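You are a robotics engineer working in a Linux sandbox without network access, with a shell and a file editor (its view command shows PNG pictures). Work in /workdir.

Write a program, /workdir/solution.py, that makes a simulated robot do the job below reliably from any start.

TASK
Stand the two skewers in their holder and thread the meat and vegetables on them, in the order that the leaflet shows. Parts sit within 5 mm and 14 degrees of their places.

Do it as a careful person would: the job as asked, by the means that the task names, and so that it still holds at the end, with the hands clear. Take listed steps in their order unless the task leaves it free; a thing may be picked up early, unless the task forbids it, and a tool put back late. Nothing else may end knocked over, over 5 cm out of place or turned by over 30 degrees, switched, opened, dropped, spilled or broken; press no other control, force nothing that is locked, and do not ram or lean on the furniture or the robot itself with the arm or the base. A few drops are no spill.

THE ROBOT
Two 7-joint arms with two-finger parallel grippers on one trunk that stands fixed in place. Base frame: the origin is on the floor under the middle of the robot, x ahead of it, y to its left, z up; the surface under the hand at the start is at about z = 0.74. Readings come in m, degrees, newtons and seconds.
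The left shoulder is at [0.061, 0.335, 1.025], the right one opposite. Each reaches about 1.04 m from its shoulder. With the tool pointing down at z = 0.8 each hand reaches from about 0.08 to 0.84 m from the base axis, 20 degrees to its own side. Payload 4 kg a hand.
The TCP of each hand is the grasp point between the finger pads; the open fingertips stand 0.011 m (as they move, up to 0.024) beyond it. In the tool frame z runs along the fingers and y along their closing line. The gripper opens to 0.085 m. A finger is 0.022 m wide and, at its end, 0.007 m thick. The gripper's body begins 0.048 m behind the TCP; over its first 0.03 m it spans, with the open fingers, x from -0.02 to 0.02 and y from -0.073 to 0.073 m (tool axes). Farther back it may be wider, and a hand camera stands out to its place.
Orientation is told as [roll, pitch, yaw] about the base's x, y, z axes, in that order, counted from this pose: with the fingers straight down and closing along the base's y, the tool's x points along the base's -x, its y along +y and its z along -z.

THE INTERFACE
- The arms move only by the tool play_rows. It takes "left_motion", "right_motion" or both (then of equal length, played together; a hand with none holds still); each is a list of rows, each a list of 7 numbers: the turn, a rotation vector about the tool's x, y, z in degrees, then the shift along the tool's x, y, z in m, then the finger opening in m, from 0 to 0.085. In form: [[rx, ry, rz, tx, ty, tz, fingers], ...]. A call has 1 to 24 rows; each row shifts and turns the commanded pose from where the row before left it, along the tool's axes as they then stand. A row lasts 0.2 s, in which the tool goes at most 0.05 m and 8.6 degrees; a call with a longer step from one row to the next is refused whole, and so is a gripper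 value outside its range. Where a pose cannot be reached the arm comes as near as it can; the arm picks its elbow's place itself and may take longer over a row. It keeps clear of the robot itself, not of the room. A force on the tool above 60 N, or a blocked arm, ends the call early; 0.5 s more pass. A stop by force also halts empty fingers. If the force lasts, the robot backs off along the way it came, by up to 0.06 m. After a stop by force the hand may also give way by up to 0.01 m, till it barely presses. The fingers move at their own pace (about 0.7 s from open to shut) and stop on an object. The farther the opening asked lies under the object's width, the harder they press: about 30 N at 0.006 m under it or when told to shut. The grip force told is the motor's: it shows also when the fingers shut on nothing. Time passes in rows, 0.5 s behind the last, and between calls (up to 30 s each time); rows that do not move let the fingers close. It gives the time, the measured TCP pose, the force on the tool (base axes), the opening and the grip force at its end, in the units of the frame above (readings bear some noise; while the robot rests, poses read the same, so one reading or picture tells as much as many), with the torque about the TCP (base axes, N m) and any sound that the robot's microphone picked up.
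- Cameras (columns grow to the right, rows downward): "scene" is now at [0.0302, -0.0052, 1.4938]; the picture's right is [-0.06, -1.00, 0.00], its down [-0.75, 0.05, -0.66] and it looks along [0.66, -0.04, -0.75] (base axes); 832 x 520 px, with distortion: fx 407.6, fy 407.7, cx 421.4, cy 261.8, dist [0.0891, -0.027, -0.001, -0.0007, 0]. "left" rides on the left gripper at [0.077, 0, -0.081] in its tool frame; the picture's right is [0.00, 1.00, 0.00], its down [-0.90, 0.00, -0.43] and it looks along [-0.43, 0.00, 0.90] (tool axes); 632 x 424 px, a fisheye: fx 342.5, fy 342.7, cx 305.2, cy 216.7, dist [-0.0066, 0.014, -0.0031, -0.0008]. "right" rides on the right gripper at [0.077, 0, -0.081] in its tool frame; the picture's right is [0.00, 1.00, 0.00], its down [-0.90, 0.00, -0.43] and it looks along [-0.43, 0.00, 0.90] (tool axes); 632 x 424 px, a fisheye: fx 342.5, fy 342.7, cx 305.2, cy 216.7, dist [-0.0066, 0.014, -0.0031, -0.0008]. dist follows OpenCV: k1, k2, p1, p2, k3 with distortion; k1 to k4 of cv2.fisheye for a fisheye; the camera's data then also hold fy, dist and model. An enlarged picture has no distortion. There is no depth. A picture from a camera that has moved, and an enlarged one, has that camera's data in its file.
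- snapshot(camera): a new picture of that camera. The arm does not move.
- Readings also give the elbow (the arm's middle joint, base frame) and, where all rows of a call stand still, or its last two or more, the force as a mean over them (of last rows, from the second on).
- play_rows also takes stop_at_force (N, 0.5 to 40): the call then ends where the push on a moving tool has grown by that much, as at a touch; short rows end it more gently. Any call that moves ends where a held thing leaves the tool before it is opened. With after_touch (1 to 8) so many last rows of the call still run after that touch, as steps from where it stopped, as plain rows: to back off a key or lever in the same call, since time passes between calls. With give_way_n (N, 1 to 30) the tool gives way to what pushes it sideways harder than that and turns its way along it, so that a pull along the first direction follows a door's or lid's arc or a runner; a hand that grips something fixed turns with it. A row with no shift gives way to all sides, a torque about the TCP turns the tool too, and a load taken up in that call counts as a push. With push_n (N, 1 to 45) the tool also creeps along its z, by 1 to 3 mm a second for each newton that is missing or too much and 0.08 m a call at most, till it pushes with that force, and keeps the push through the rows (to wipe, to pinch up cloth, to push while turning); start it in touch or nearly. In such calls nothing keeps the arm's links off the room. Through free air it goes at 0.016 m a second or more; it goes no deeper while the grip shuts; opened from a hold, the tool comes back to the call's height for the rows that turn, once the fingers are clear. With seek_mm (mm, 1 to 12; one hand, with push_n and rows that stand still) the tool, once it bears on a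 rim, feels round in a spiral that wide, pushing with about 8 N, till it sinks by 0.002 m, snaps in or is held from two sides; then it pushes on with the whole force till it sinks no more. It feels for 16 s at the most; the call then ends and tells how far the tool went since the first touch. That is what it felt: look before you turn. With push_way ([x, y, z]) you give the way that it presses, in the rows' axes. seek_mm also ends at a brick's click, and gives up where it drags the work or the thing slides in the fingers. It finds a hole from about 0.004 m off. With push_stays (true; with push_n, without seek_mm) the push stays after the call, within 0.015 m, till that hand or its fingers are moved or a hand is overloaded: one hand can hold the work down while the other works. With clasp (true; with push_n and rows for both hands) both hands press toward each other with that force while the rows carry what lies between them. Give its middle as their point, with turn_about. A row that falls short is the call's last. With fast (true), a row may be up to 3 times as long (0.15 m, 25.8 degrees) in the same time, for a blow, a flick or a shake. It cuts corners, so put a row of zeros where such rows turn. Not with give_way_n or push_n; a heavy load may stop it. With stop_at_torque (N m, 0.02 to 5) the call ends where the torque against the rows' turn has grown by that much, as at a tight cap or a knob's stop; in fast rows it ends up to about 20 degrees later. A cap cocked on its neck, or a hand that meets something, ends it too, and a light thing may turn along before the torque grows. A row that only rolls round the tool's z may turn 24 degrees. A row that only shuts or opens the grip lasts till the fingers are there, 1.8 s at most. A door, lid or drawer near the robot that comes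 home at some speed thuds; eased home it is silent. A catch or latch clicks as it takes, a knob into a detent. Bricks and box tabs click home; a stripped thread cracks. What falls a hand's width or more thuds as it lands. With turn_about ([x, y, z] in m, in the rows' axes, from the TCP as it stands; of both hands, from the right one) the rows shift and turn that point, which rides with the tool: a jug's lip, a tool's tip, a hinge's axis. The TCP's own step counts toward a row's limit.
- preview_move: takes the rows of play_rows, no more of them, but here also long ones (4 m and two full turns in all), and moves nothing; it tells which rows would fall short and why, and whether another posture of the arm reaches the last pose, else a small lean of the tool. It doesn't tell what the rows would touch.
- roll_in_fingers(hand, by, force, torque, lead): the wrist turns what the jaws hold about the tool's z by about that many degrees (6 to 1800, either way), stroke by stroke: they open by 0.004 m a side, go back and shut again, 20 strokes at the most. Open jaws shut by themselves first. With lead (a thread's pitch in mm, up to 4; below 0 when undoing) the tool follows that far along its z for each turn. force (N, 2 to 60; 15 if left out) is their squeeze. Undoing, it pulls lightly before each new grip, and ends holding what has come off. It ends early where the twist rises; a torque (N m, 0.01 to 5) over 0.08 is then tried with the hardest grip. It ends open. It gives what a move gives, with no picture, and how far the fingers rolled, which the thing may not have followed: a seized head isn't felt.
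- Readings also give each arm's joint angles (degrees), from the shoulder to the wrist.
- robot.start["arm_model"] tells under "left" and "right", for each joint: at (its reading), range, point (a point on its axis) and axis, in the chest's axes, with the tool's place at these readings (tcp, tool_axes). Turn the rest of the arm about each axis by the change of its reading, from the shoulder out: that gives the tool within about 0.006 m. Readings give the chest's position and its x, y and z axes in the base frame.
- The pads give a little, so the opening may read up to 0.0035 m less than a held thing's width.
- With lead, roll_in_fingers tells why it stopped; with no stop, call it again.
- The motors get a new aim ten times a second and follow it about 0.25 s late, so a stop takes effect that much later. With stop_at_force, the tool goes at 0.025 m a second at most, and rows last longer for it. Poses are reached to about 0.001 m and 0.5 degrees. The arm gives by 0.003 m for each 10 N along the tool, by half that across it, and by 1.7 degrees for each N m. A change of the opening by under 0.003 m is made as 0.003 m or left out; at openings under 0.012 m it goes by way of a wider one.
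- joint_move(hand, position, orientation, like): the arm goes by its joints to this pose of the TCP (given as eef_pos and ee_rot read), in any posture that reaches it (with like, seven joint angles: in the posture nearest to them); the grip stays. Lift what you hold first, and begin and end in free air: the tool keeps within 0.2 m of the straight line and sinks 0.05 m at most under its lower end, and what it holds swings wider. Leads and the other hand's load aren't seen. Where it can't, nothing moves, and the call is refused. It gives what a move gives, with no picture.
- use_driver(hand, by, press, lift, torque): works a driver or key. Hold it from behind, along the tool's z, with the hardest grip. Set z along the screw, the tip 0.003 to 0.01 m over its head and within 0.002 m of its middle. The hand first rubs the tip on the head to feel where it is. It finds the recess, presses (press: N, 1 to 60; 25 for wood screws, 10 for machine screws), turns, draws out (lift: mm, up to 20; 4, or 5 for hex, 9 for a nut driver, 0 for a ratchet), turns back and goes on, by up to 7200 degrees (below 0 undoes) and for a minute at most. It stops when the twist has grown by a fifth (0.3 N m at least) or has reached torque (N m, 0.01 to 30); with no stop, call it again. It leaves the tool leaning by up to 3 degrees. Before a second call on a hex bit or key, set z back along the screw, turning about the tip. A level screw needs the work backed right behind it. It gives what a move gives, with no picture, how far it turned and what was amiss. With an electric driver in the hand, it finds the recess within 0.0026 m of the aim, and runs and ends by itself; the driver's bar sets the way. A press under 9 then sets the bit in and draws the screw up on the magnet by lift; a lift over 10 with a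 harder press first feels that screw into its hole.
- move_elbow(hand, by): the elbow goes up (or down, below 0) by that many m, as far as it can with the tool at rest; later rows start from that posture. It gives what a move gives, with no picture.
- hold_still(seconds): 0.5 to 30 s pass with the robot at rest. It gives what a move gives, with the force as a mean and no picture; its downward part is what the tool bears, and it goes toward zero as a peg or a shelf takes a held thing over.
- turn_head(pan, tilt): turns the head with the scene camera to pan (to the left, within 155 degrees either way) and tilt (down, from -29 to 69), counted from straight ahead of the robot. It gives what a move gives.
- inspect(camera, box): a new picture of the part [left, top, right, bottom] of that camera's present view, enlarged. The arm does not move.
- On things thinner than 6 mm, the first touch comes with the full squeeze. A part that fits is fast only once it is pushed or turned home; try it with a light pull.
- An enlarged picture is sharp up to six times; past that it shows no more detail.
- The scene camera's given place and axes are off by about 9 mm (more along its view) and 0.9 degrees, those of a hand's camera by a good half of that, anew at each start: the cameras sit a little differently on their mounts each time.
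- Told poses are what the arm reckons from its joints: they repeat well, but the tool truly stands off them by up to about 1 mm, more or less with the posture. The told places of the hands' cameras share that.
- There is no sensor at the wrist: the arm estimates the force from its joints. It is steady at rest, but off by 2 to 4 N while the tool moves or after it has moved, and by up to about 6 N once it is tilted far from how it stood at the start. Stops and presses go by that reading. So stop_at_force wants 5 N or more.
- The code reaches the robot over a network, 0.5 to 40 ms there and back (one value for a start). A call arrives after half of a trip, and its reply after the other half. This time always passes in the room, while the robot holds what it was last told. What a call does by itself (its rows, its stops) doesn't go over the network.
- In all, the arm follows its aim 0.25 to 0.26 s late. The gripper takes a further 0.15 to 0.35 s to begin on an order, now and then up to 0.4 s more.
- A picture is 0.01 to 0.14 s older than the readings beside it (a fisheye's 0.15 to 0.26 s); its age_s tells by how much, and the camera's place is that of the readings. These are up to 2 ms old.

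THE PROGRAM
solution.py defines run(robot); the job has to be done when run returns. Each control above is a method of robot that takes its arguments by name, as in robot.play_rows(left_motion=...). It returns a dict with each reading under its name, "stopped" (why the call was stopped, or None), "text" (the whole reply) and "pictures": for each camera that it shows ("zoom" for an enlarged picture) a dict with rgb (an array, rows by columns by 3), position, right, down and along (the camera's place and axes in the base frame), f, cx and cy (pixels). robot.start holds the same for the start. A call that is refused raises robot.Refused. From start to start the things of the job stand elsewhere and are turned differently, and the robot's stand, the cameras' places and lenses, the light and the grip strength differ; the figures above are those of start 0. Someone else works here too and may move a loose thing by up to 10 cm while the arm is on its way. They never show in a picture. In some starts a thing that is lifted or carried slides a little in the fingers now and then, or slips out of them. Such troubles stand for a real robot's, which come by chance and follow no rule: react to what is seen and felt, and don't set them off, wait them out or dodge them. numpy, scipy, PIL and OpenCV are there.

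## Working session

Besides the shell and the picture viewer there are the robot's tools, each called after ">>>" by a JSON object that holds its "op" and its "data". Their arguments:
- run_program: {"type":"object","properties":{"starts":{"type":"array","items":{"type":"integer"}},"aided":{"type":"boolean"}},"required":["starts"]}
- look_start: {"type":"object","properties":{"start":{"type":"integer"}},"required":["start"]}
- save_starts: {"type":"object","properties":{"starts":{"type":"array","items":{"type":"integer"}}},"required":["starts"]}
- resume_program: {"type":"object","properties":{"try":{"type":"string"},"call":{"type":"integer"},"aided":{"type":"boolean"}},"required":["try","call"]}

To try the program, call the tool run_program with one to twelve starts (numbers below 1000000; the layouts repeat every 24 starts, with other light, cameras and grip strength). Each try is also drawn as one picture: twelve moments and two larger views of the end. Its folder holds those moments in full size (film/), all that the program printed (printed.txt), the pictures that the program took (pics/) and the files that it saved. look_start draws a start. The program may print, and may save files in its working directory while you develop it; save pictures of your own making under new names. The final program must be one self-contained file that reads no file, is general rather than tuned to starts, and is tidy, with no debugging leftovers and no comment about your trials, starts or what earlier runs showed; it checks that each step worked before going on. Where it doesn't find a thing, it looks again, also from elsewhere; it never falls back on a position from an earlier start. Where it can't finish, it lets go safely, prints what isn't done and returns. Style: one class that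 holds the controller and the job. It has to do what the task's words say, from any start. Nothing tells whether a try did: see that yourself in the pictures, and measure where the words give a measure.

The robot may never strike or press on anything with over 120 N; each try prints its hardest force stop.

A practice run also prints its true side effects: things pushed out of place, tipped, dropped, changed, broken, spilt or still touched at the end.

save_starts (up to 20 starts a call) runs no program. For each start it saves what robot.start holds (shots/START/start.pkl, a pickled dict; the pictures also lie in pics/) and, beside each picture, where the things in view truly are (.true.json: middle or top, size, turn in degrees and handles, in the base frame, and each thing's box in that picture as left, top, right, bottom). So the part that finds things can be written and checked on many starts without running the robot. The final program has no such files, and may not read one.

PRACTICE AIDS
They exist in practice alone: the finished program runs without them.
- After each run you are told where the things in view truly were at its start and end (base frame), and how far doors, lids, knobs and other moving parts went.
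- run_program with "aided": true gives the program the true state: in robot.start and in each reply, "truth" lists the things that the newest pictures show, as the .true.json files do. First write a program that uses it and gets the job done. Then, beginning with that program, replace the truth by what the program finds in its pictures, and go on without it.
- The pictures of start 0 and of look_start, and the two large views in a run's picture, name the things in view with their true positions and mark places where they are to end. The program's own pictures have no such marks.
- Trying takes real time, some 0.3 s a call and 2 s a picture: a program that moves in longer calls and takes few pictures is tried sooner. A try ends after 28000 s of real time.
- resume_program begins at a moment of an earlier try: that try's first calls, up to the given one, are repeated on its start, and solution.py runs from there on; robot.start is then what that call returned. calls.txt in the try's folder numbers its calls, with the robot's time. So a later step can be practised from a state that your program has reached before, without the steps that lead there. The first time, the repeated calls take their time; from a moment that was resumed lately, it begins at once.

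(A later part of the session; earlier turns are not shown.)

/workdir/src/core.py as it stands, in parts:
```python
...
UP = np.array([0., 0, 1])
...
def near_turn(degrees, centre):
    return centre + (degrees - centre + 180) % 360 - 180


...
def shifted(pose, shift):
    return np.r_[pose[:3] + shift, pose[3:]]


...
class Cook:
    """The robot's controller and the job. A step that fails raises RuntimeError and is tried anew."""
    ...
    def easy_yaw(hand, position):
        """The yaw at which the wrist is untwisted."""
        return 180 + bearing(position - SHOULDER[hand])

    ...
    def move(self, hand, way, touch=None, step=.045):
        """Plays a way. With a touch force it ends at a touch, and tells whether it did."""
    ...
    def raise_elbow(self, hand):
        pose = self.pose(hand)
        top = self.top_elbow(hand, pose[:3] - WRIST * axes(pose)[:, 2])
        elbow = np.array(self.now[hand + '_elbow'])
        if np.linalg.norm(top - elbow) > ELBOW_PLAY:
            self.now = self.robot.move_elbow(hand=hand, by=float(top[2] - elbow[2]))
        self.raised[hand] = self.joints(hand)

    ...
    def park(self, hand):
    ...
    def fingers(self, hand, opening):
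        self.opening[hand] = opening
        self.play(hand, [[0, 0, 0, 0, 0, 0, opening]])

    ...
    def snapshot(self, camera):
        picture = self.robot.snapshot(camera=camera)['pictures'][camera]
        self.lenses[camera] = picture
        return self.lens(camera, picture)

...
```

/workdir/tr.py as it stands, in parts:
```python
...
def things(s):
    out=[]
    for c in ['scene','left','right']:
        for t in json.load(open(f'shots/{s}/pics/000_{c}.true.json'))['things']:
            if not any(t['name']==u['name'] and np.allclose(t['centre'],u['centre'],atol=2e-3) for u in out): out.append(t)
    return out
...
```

```bash
cd /workdir && for s in 12 22 7; do echo "=== $s"; grep -n "strength\|holder" runs/018_start$s/out.txt | head -1 | awk '{print $NF}'; awk '/> take .*tomato/{p=1} p&&/fingers|take|put|thread|TROUBLE|!!/{print} /> (examine) .*(chicken|lamb|pepper|onion)/{p=0}' runs/018_start$s/out.txt | cut -c1-220 | head -50; done
```

```text
=== 12
22.9
87/136 > take {kind=tomato centre=[671.8 -227.7 754.5] flat=True tilt=0 yaw=132} {hand=right pose=[670.1 -230.4 767.4|237 -0 15] width=0.0349 hold=0.0101 put_tilt=15.0000 cost=0.0000}
   fingers r (0.0439) 0.0441 0.0
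   !! ['stopped in row 1 (right hand): the held thing left the tool; the commanded pose is now the measured one'] F [0.2, -0.8, 0.6] g 0.0318 0.0
   fingers r (0.0319) 0.0318 0.0
   fingers r (0.0319) 0.0325 1.1
   fingers r (0.0439) 0.0444 0.1
   fingers r (0.0299) 0.0311 5.2
   fingers r (0.0299) 0.0311 4.9
103/154 > put right [748.9 -359.3 780.6|175 0 15]
   fingers r (0.0469) 0.0465 0.1
845/1136 > take {kind=tomato centre=[753.2 -359.3 766.5] flat=True tilt=0 yaw=62} {hand=right pose=[748.2 -368.8 775.3|242 0 60] width=0.0340 hold=0.0088}
   fingers r (0.0430) 0.043 0.0
   fingers r (0.0310) 0.0325 10.9
   !! ['stopped in row 1 (right hand): the held thing left the tool; the commanded pose is now the measured one'] F [-0.7, 1.7, 1.5] g 0.0329 0.0
   fingers r (0.0310) 0.0329 0.0
   fingers r (0.0430) 0.0427 0.1
   fingers r (0.0302) 0.0308 1.7
   fingers r (0.0302) 0.0308 1.3
   fingers r (0.0430) 0.043 0.0
   fingers r (0.0286) 0.0301 3.0
   fingers r (0.0286) 0.0301 3.2
   fingers r (0.0430) 0.0437 0.1
   fingers r (0.0276) 0.0301 4.6
   fingers r (0.0276) 0.0297 5.3
   fingers r (0.0510) 0.0508 0.0
=== 22
34.6
217/323 > take {kind=tomato centre=[779.2 -87.2 754.5] flat=True tilt=0 yaw=122} {hand=right pose=[776.1 -87.4 767.3|182 -0 15] width=0.0358 hold=0.0101 put_tilt=15.0000 cost=0.0000}
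   fingers r (0.0448) 0.0433 0.1
   fingers r (0.0328) 0.0331 13.9
   !! ['stopped in row 1 (right hand): the held thing left the tool; the commanded pose is now the measured one'] F [1.4, 0.1, 0.3] g 0.0417 1.4
   fingers r (0.0328) 0.0417 1.4
   fingers r (0.0448) 0.0452 0.0
   fingers r (0.0320) 0.0328 0.4
   fingers r (0.0320) 0.0328 0.5
   fingers r (0.0448) 0.0445 0.0
   fingers r (0.0300) 0.0312 10.5
   !! ['stopped in row 1 (right hand): the held thing left the tool; the commanded pose is now the measured one'] F [1.6, 0.2, 0.4] g 0.0331 2.2
   fingers r (0.0300) 0.0331 2.2
   fingers r (0.0448) 0.0452 0.1
   fingers r (0.0292) 0.03 1.9
   fingers r (0.0292) 0.03 1.8
   fingers r (0.0448) 0.0449 0.2
   fingers r (0.0275) 0.0296 4.3
   fingers r (0.0275) 0.0296 4.4
   fingers r (0.0448) 0.0449 0.0
   fingers r (0.0264) 0.0293 6.5
   fingers r (0.0264) 0.0293 6.2
   fingers r (0.0448) 0.0452 0.0
   fingers r (0.0258) 0.0289 7.9
   fingers r (0.0258) 0.0289 7.3
251/362 > put right [654.7 -382.0 780.5|310 0 15]
   fingers r (0.0478) 0.048 0.0
1097/1411 > take {kind=tomato centre=[651.7 -377.6 766.5] flat=True tilt=0 yaw=75} {hand=right pose=[648.9 -388.0 775.3|255 0 60] width=0.0340 hold=0.0088}
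   fingers r (0.0430) 0.0429 0.0
   fingers r (0.0310) 0.0324 2.8
   fingers r (0.0310) 0.0324 3.3
   fingers r (0.0430) 0.0437 0.0
   fingers r (0.0296) 0.0316 5.5
   fingers r (0.0296) 0.0316 5.8
   fingers r (0.0430) 0.0429 0.0
   fingers r (0.0288) 0.0316 7.0
   fingers r (0.0288) 0.0316 6.7
   fingers r (0.0430) 0.0437 0.1
   fingers r (0.0284) 0.0312 7.9
   fingers r (0.0284) 0.0312 8.1
   fingers r (0.0510) 0.0511 0.0
=== 7
30.4
1006/1322 > take {kind=tomato centre=[812.7 -645.1 754.7] flat=False tilt=46 yaw=138} {hand=right pose=[803.6 -636.6 776.1|91 -23 45] width=0.0358 hold=0.0008 put_tilt=45 cost=12.2099}
   fingers r (0.0448) 0.0448 0.0
   fingers r (0.0328) 0.0335 0.8
   fingers r (0.0328) 0.0335 1.4
   fingers r (0.0448) 0.0452 0.2
   !! ['stopped in row 1 (right hand): the held thing left the tool; the commanded pose is now the measured one'] F [1.1, -0.5, 0.7] g 0.0304 0.0
   fingers r (0.0310) 0.0304 0.0
   fingers r (0.0310) 0.0308 0.7
   fingers r (0.0448) 0.0448 0.0
   fingers r (0.0289) 0.03 3.3
   fingers r (0.0289) 0.03 3.5
   fingers r (0.0448) 0.0448 0.1
   fingers r (0.0277) 0.0272 1.4
   !! ['stopped in row 1 (right hand): the held thing left the tool; the commanded pose is now the measured one'] F [1.2, -0.5, 0.7] g 0.0312 0.0
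   fingers r (0.0277) 0.0312 0.0
   fingers r (0.0448) 0.0452 0.2
   fingers r (0.0258) 0.0272 3.8
   fingers r (0.0258) 0.0276 7.4
   fingers r (0.0448) 0.0452 0.1
   fingers r (0.0250) 0.0272 11.7
   fingers r (0.0250) 0.0272 11.8
1049/1359 > put right [603.7 -346.9 781.4|237 0 45]
   fingers r (0.0478) 0.0476 0.1
   fingers r (0.0850) 0.0853 0.0
  1395 -> ({hand=right pose=[612.3 -346.1 768.6|196 1 0] width=0.0349 hold=0.0110 put_tilt=38.7369 cost=0.5333}, [648.6 -447.5 778.6|275 0 39])
1085/1395 > take {kind=tomato centre=[612.3 -346.2 756.3] flat=False tilt=39 yaw=118} {hand=right pose=[612.3 -346.1 768.6|196 1 0] width=0.0349 hold=0.0110 put_tilt=38.7369 cost=0.5333}
   fingers r (0.0439) 0.044 0.1
   !! ['stopped in row 1 (right hand): the held thing left the tool; the commanded pose is now the measured one'] F [-0.1, -1.7, 0.5] g 0.036 0.9
   fingers r (0.0319) 0.036 0.9
   fingers r (0.0319) 0.032 0.0
   fingers r (0.0439) 0.044 0.0
   !! ['stopped in row 1 (right hand): the held thing left the tool; the commanded pose is now the measured one'] F [0.0, -1.6, 0.4] g 0.03 0.0
   fingers r (0.0299) 0.03 0.0
   fingers r (0.0299) 0.03 0.1
   fingers r (0.0439) 0.044 0.1
   fingers r (0.0277) 0.0284 5.3
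   fingers r (0.0277) 0.0288 5.8
   fingers r (0.0439) 0.044 0.1
   fingers r (0.0271) 0.0284 5.9
   fingers r (0.0271) 0.0284 5.8
   fingers r (0.0439) 0.044 0.1
   fingers r (0.0266) 0.0281 8.2
   fingers r (0.0266) 0.0281 8.5
1110/1420 > put right [648.6 -447.5 778.6|275 0 39]
   fingers r (0.0469) 0.0464 0.1
   fingers r (0.0850) 0.0853 0.0
  1448 -> ({hand=right pose=[642.2 -440.3 780.0|205 1 15] width=0.0349 hold=0.0087 put_tilt=24.8999 cost=0.3953}, [650.7 -434.9 781.3|60 0 25])
1130/1448 > take {kind=tomato centre=[645.3 -439.2 765.7] flat=False tilt=10 yaw=9} {hand=right pose=[642.2 -440.3 780.0|205 1 15] width=0.0349 hold=0.0087 put_tilt=24.8999 cost=0.3953}
   fingers r (0.0439) 0.0444 0.0
   fingers r (0.0319) 0.0324 0.1
```

```bash
cd /workdir && for s in 11 13 14 15 19 20 23 1; do echo "=== $s"; grep -n "holder" runs/018_start$s/out.txt | head -1 | awk '{print $NF}'; awk '/> take .*tomato/{p=1} p&&/fingers|take|TROUBLE|!!/{print} /> (examine) .*(chicken|lamb|pepper|onion)/{p=0}' runs/018_start$s/out.txt | cut -c1-150 | head -24; done; cat runs/018_start12/printed.txt | head; ls runs/018_start12
```

```text
=== 11
23.6
893/1181 > take {kind=tomato centre=[669.3 -491.1 766.5] flat=True tilt=0 yaw=12} {hand=right pose=[658.7 -493.3 775.3|192 0 60] width=0.0340 hold=0.0
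   fingers r (0.0430) 0.0432 0.0
   fingers r (0.0310) 0.0332 5.9
   fingers r (0.0310) 0.0332 5.6
   fingers r (0.0510) 0.0512 0.1
=== 13
24.3
799/1066 > take {kind=tomato centre=[752.4 -397.5 766.5] flat=True tilt=0 yaw=127} {hand=right pose=[749.8 -399.4 779.5|217 -0 15] width=0.0340 hold=0
   fingers r (0.0430) 0.0432 0.0
   fingers r (0.0310) 0.0331 3.1
   fingers r (0.0310) 0.0331 3.8
   fingers r (0.0430) 0.0436 0.2
   fingers r (0.0301) 0.0331 4.9
   fingers r (0.0301) 0.0331 4.2
   fingers r (0.0430) 0.0432 0.0
   fingers r (0.0295) 0.0328 7.5
   fingers r (0.0295) 0.0328 7.0
   fingers r (0.0460) 0.0464 0.1
   fingers r (0.0850) 0.0851 0.0
834/1110 > take {kind=tomato centre=[649.1 -320.6 766.5] flat=True tilt=0 yaw=72} {hand=right pose=[645.8 -330.9 775.3|252 0 60] width=0.0340 hold=0.0
   fingers r (0.0430) 0.0428 0.0
   fingers r (0.0310) 0.0331 4.1
   fingers r (0.0310) 0.0331 4.8
   fingers r (0.0430) 0.0436 0.1
   fingers r (0.0304) 0.0331 5.0
   fingers r (0.0304) 0.0331 5.6
   fingers r (0.0510) 0.0511 0.0
=== 14
26.7
868/1180 > take {kind=tomato centre=[711.8 -505.1 766.5] flat=True tilt=0 yaw=121} {hand=right pose=[709.0 -506.8 779.5|211 -0 15] width=0.0340 hold=0
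   fingers r (0.0430) 0.0429 0.0
   fingers r (0.0310) 0.0328 5.5
   fingers r (0.0310) 0.0328 4.8
   fingers r (0.0430) 0.0429 0.1
   fingers r (0.0305) 0.0333 4.6
   fingers r (0.0305) 0.0333 5.1
   fingers r (0.0430) 0.0432 0.1
   fingers r (0.0299) 0.0328 6.9
   fingers r (0.0299) 0.0328 6.7
   fingers r (0.0460) 0.0456 0.1
   fingers r (0.0850) 0.0851 0.1
902/1224 > take {kind=tomato centre=[649.2 -339.3 766.5] flat=True tilt=0 yaw=71} {hand=right pose=[645.8 -349.6 775.3|251 0 60] width=0.0340 hold=0.0
   fingers r (0.0430) 0.0429 0.0
   fingers r (0.0310) 0.0333 5.6
   fingers r (0.0310) 0.0333 5.1
   fingers r (0.0430) 0.0432 0.1
   fingers r (0.0305) 0.0328 7.1
   fingers r (0.0305) 0.0328 6.7
   fingers r (0.0510) 0.0509 0.0
=== 15
22.1
828/1143 > take {kind=tomato centre=[597.6 -426.2 766.5] flat=True tilt=0 yaw=23} {hand=right pose=[598.8 -429.2 779.5|293 0 15] width=0.0340 hold=0.0
   fingers r (0.0430) 0.0428 0.2
   fingers r (0.0310) 0.0331 3.9
   fingers r (0.0310) 0.0331 4.5
   fingers r (0.0430) 0.0436 0.1
   fingers r (0.0305) 0.0331 4.9
   fingers r (0.0305) 0.0331 4.4
   fingers r (0.0460) 0.0461 0.0
   fingers r (0.0850) 0.0853 0.1
864/1187 > take {kind=tomato centre=[649.8 -290.8 766.5] flat=True tilt=0 yaw=69} {hand=right pose=[645.9 -300.9 775.3|249 0 60] width=0.0340 hold=0.0
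   fingers r (0.0430) 0.0432 0.1
   fingers r (0.0310) 0.0335 3.8
   fingers r (0.0310) 0.0335 3.7
   fingers r (0.0430) 0.0428 0.1
   fingers r (0.0303) 0.0331 4.1
   fingers r (0.0303) 0.0331 4.1
   fingers r (0.0430) 0.0432 0.1
   fingers r (0.0297) 0.0328 6.7
   fingers r (0.0297) 0.0328 6.3
   fingers r (0.0510) 0.0508 0.0
=== 19
25.0
124/190 > take {kind=tomato centre=[669.7 -242.6 754.5] flat=True tilt=0 yaw=-176} {hand=right pose=[669.5 -239.4 767.5|94 0 15] width=0.0340 hold=0.0
   fingers r (0.0430) 0.0436 0.0
   fingers r (0.0310) 0.0324 11.4
   !! ['stopped in row 1 (right hand): the held thing left the tool; the commanded pose is now the measured one'] F [-0.8, -0.2, 0.8] g 0.0312 0.6
   fingers r (0.0310) 0.0312 0.6
   fingers r (0.0430) 0.0432 0.1
   fingers r (0.0302) 0.0312 2.2
   fingers r (0.0302) 0.0312 1.7
   fingers r (0.0430) 0.0428 0.0
   fingers r (0.0287) 0.0304 3.3
   fingers r (0.0287) 0.0304 2.8
   fingers r (0.0430) 0.0428 0.0
   fingers r (0.0276) 0.03 7.5
   fingers r (0.0276) 0.03 7.6
   fingers r (0.0460) 0.0456 0.0
930/1257 > take {kind=tomato centre=[629.7 -262.2 754.5] flat=True tilt=0 yaw=20} {hand=right pose=[619.6 -265.8 763.3|200 0 60] width=0.0340 hold=0.0
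   fingers r (0.0430) 0.0428 0.0
   fingers r (0.0310) 0.0332 4.8
   fingers r (0.0310) 0.0332 4.6
   fingers r (0.0430) 0.0432 0.0
   fingers r (0.0304) 0.0332 6.1
   fingers r (0.0304) 0.0332 4.9
   fingers r (0.0510) 0.0508 0.0
=== 20
25.7
826/1090 > take {kind=tomato centre=[828.3 -342.7 754.5] flat=True tilt=0 yaw=-12} {hand=right pose=[817.7 -340.6 763.3|168 0 60] width=0.0340 hold=0.
   fingers r (0.0430) 0.0428 0.0
   fingers r (0.0310) 0.0332 4.9
   fingers r (0.0310) 0.0332 4.1
   fingers r (0.0430) 0.0433 0.1
   fingers r (0.0303) 0.0332 5.6
   fingers r (0.0303) 0.0332 5.7
   fingers r (0.0510) 0.0512 0.1
=== 23
20.5
152/243 > take {kind=tomato centre=[785.3 -241.0 754.5] flat=True tilt=0 yaw=1} {hand=right pose=[782.1 -241.0 767.5|181 -0 15] width=0.0340 hold=0.01
   fingers r (0.0430) 0.0432 0.0
   fingers r (0.0310) 0.0333 3.3
   fingers r (0.0310) 0.0336 3.7
   fingers r (0.0430) 0.0429 0.0
   fingers r (0.0303) 0.0327 5.8
   fingers r (0.0303) 0.0327 6.2
   fingers r (0.0460) 0.0459 0.0
1056/1409 > take {kind=tomato centre=[629.0 -440.8 766.5] flat=True tilt=0 yaw=45} {hand=right pose=[621.3 -448.5 775.3|225 0 60] width=0.0340 hold=0.
   fingers r (0.0430) 0.0435 0.1
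   fingers r (0.0310) 0.0333 5.3
   fingers r (0.0310) 0.0333 5.5
   fingers r (0.0510) 0.0513 0.0
=== 1
19.1
112/183 > take {kind=tomato centre=[756.7 -95.7 760.5] flat=True tilt=0 yaw=-167} {hand=right pose=[753.6 -96.4 773.5|193 0 15] width=0.0340 hold=0.01
   fingers r (0.0430) 0.0428 0.1
   fingers r (0.0310) 0.0332 4.2
   fingers r (0.0310) 0.0332 4.3
   fingers r (0.0460) 0.0464 0.1
945/1302 > take {kind=tomato centre=[651.6 -309.3 766.5] flat=True tilt=0 yaw=71} {hand=right pose=[648.0 -319.5 775.3|251 0 60] width=0.0340 hold=0.0
   fingers r (0.0430) 0.0432 0.1
   fingers r (0.0310) 0.0336 3.5
   fingers r (0.0310) 0.0336 2.5
   fingers r (0.0430) 0.0428 0.0
   fingers r (0.0302) 0.0332 5.3
   fingers r (0.0302) 0.0332 5.2
   fingers r (0.0510) 0.0512 0.1
t 1056 real 1402 pics 177 standing 2 threaded [5, 5] [] 
calls.txt
film
film.png
out.txt
pics
printed.txt
solution.py
states.pkl
views.pkl
```

```bash
cd /workdir && awk '/def pinch/,/def take/' src/core_017.py; ls runs | tr '\n' ' '; ls *.py *.sh; grep -l "broken\|dent" -r runs/*/printed.txt runs/*/calls.txt 2>/dev/null | head
```

```text
    def pinch(self, hand, width):
        """Shuts the fingers on a piece as lightly as gives a steady grip; with less the jaws hunt."""
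        wide, opening = self.opening[hand], width - .0029
        for attempt in range(7):
            shares = []
            for _ in range(2):
                self.fingers(hand, opening)
                shares.append(self.now[hand + '_grip_force'] / self.strength[hand])
            steady = np.ptp(shares) < .06
            if steady and .175 < np.mean(shares) < .3 + .03 * attempt:
                return
            opening -= (.23 - np.mean(shares)) / 100 if steady else .0008
            self.fingers(hand, wide)
        raise RuntimeError('the %s hand found nothing to hold' % hand)

    def take(self, piece, grasp):
003_start0 004_start0 005_start0 006_start0 007_start0 008_start0 008_start24 009_start0 009_start24 009_start48 010_start1 010_start17 010_start19 010_start2 010_start20 010_start21 010_start4 010_start7 011_start0 011_start1 012_start0 012_start1 012_start4 012_start7 013_start4 014_start4 015_start7 016_start1 017_start0 017_start10 017_start17 017_start18 017_start2 017_start21 017_start3 017_start4 017_start5 017_start6 017_start8 017_start9 018_start1 018_start11 018_start12 018_start13 018_start14 018_start15 018_start16 018_start19 018_start20 018_start22 018_start23 018_start7 all.sh
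b.sh
cal1.py
cal2.py
cal3.py
cal4.py
col.py
data.py
dbg.py
e1.py
e2.py
e3.py
ed.py
fake.py
g1.py
g2.py
geo.py
jd.py
jd2.py
jd3.py
kin.py
mm.py
mont.py
oracle.py
pc1.py
pc2.py
pc3.py
pc4.py
room.py
so1.py
solution.py
sv1.py
sw.py
t1.py
t2.py
t3.py
t4.py
t5.py
t6.py
t7.py
tb.sh
tr.py
vw.py
```

```bash
cd /workdir && for s in 0 2 3 4 5 6 8 9 10 17 18 21; do echo "=== $s" $(grep -n "holder" runs/017_start$s/out.txt | head -1 | awk '{print $NF}'); awk '/> take .*tomato/{p=1} p&&/fingers|take|TROUBLE|!!/{print} /> (examine) .*(chicken|lamb|pepper|onion)/{p=0}' runs/017_start$s/out.txt | cut -c1-150 | awk '/take/{printf "\n%s %s %s: ", $5,$6,$7; next} /!!/{printf "[LEFT] "; next} {printf "%s/%.1f/%s ", $3,$4*1000,$5}' | sed 's/(0\.0\([0-9][0-9]\)\([0-9]\))/\1.\2/g'; echo; done
```

```text
=== 0 24.7}

centre=[661.4 -215.4 754.5]: 43.0/42.9/0.0 31.1/33.2/4.0 31.1/33.2/4.2 43.0/43.2/0.0 30.5/33.2/5.0 30.5/33.2/5.3 46.0/45.9/0.0 
centre=[590.4 -320.1 766.5]: 43.0/43.5/0.0 31.1/32.7/3.2 31.1/32.7/2.9 43.0/43.2/0.0 30.0/32.4/5.3 30.0/32.4/4.0 [LEFT] 30.0/28.9/0.1 the/0.0/hand 85.0/84.8/0.0 
centre=[589.6 -325.6 766.5]: 43.0/43.2/0.0 31.1/32.7/3.0 31.1/32.7/3.2 43.0/43.2/0.1 30.1/32.4/4.5 30.1/32.4/4.3 51.0/51.6/0.2 60.0/60.5/0.0 
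=== 2 16.5}

centre=[658.3 -253.8 754.5]: 43.0/43.2/0.0 31.1/33.6/3.7 31.1/33.6/3.0 46.0/45.6/0.0 
centre=[708.8 -370.9 766.5]: 43.0/43.2/0.1 31.1/33.6/3.4 31.1/33.6/3.2 51.0/50.8/0.0 
=== 3 24.1}

centre=[573.0 -408.1 766.5]: 43.0/42.8/0.1 31.1/33.1/4.3 31.1/33.1/4.6 51.0/51.1/0.0 
=== 4 22.4}

centre=[732.6 -407.0 766.5]: 43.0/42.8/0.1 31.1/33.1/4.0 31.1/33.1/4.6 51.0/51.7/0.0 
=== 5 24.1}

centre=[661.9 -182.3 754.5]: 43.0/42.9/0.0 31.1/33.1/4.3 31.1/33.1/3.7 43.0/43.3/0.1 30.5/33.1/4.9 30.5/33.1/5.4 46.0/46.0/0.0 
centre=[650.7 -270.7 766.5]: 43.0/42.9/0.1 31.1/33.1/4.5 31.1/33.1/4.6 51.0/51.5/0.1 
=== 6 20.0}

centre=[780.7 -544.4 766.5]: 43.0/42.8/0.0 31.1/33.1/4.0 31.1/33.1/4.2 51.0/51.5/0.0 
=== 8 23.4}

centre=[752.2 -463.8 766.5]: 43.0/43.2/0.1 31.1/33.2/3.5 31.1/33.2/3.9 43.0/43.6/0.0 30.4/33.2/4.6 30.4/33.2/4.1 46.0/46.0/0.1 85.0/85.3/0.0 
centre=[649.8 -321.6 766.5]: 43.0/43.2/0.0 31.1/33.2/4.2 31.1/33.2/4.3 51.0/51.6/0.1 
=== 9 17.3}

centre=[706.5 -517.3 754.5]: 43.0/42.8/0.0 31.1/33.1/4.0 31.1/33.1/3.7 46.0/46.4/0.0 85.0/85.1/0.1 
centre=[651.9 -290.8 766.5]: 43.0/42.8/0.0 31.1/33.1/4.5 31.1/33.1/3.3 43.0/42.8/0.0 30.3/33.1/5.5 30.3/33.1/4.9 51.0/51.1/0.0 
=== 10 30.3}

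centre=[683.2 -226.3 754.5]: 43.0/43.2/0.0 31.1/33.3/4.0 31.1/33.3/4.3 43.0/43.2/0.0 30.2/32.6/6.1 30.2/32.6/5.5 46.0/45.9/0.1 
centre=[567.4 -354.3 766.5]: 43.0/43.2/0.1 31.1/33.3/5.0 31.1/33.3/4.6 43.0/43.5/0.1 30.4/32.6/5.9 30.4/32.6/5.9 51.0/51.3/0.1 
=== 17 19.3}

centre=[589.5 -585.3 766.5]: 43.0/43.6/0.0 31.1/33.2/5.0 31.1/33.2/5.0 51.0/51.2/0.0 
=== 18 16.1}

centre=[804.0 -409.9 766.5]: 43.0/42.8/0.0 31.1/33.5/3.8 31.1/33.5/3.7 51.0/50.8/0.1 
=== 21 33.7}

centre=[681.6 -339.8 766.5]: 43.0/43.5/0.0 31.1/32.4/11.5 [LEFT] 31.1/41.3/0.6 43.0/42.9/0.0 30.3/32.7/6.9 30.3/32.7/7.4 46.0/46.4/0.1 85.0/85.3/0.1 
centre=[651.3 -342.5 766.5]: 43.0/43.2/0.1 31.1/33.2/4.5 31.1/33.2/4.4 43.0/43.2/0.0 30.1/32.7/6.3 30.1/32.7/6.2 51.0/50.8/0.1 
```

```bash
cd /workdir && cat tr.py; python3 - <<'EOF'
from tr import things
for n in range(24):
    t=[t for t in things(n) if 'tomato' in t['name']][0]; print(n,t['centre'],t['yaw'],t.get('tilt'))
print(t)
EOF
```

```text
import json,glob,pickle,numpy as np
def things(s):
    out=[]
    for c in ['scene','left','right']:
        for t in json.load(open(f'shots/{s}/pics/000_{c}.true.json'))['things']:
            if not any(t['name']==u['name'] and np.allclose(t['centre'],u['centre'],atol=2e-3) for u in out): out.append(t)
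    return out
if __name__=='__main__':
  for s in range(24):
    T=things(s)
    d=pickle.load(open(f'shots/{s}/start.pkl','rb'))
    sk=[t for t in T if 'skewer' in t['name']]
    P=[t for t in T if 'skewer' not in t['name'] and 'board' not in t['name']]
    print(s,len(P),[ (t['centre'],t['yaw']) for t in sk][:1], 'tilts',[t['tilt'] for t in P if t['tilt']>0], 'x',min(t['centre'][0] for t in P),max(t['centre'][0] for t in P),'y',min(t['centre'][1] for t in P),max(t['centre'][1] for t in P), 'z',d['chest position'][2], set(tuple(t['size']) for t in P) if s<3 else '')
0 [0.662, -0.215, 0.755] -83.0 0
1 [0.757, -0.095, 0.76] -167.0 0
2 [0.659, -0.253, 0.754] -167.0 180
3 [0.574, -0.407, 0.766] -158.0 0
4 [0.733, -0.407, 0.766] -123.0 0
5 [0.663, -0.182, 0.755] -7.0 0
6 [0.782, -0.544, 0.766] 161.0 0
7 [0.814, -0.645, 0.756] -42.0 134
8 [0.753, -0.463, 0.766] -77.0 0
9 [0.707, -0.516, 0.755] 161.0 0
10 [0.684, -0.226, 0.755] -56.0 0
11 [0.67, -0.491, 0.766] -170.0 0
12 [0.672, -0.228, 0.755] -47.0 0
13 [0.753, -0.397, 0.766] -51.0 0
14 [0.712, -0.505, 0.766] 122.0 0
15 [0.599, -0.426, 0.766] 21.0 0
16 [0.674, -0.516, 0.766] -109.0 0
17 [0.59, -0.585, 0.766] 136.0 0
18 [0.805, -0.41, 0.766] -9.0 0
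19 [0.67, -0.242, 0.755] 4.0 0
20 [0.829, -0.341, 0.754] 167.0 180
21 [0.682, -0.338, 0.766] 111.0 0
22 [0.78, -0.087, 0.755] -56.0 0
23 [0.786, -0.241, 0.755] 1.0 0
{'name': 'small tomato', 'centre': [0.786, -0.241, 0.755], 'size': [0.035, 0.035, 0.029], 'yaw': 1.0, 'tilt': 0, 'foot_top_z': [0.74, 0.769], 'box': [438, 206, 449, 216]}
```

```bash
cd /workdir && cat > exp1.py <<'EOF'

def run(robot):
    c = Cook(robot)
    T = robot.start['truth']
    t = [t for t in T if 'tomato' in t['name']]
    c.fingers('right', 0); c.fingers('right', 0); s = c.now['right_grip_force']; c.fingers('right', .043)
    c.raise_elbow('right'); c.park('right')
    if not t: t = [t for t in robot.snapshot(camera='scene')['truth'] if 'tomato' in t['name']]
    t = t[0]; p = np.array(t['centre'])
    table = {574: 4, 733: 5, 782: 6, 753: 7, 670: 8, 712: 10, 599: 12, 674: 34, 590: 2, 805: 34, 682: 5}
    u = table[round(p[0] * 1000)]
    if u == 7 and p[1] > -.42: u = 9
    pose = np.r_[p + (0, 0, .013), near_turn(t['yaw'], 180), 0, 0]
    while abs(pose[3] - c.easy_yaw('right', p)) > 50: pose[3] -= 90 * np.sign(pose[3] - c.easy_yaw('right', p))
    c.move('right', [shifted(pose, UP * .12), shifted(pose, UP * .04)]); c.move('right', [pose], touch=9)
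    out = []
    for k in range(6):
        c.fingers('right', (34 - u) / 1000); out.append('%.1f/%.1f' % (c.now['right_grip_width'] * 1e3, c.now['right_grip_force']))
        ex = [l for l in c.now['text'].split('\n') if not l.startswith(('t:', 'left_', 'right_', 'chest', 'head')) and 'allow a turn' not in l]
        if ex: out.append(str(ex)[:80])
    c.fingers('right', .045); c.move('right', [shifted(pose, UP * .1)])
    print('strength', s, 'u', u, out, [x for x in robot.snapshot(camera='right')['truth'] if 'tomato' in x['name']])
EOF
cat src/core.py exp1.py > solution.py
```

```text
(no output)
```

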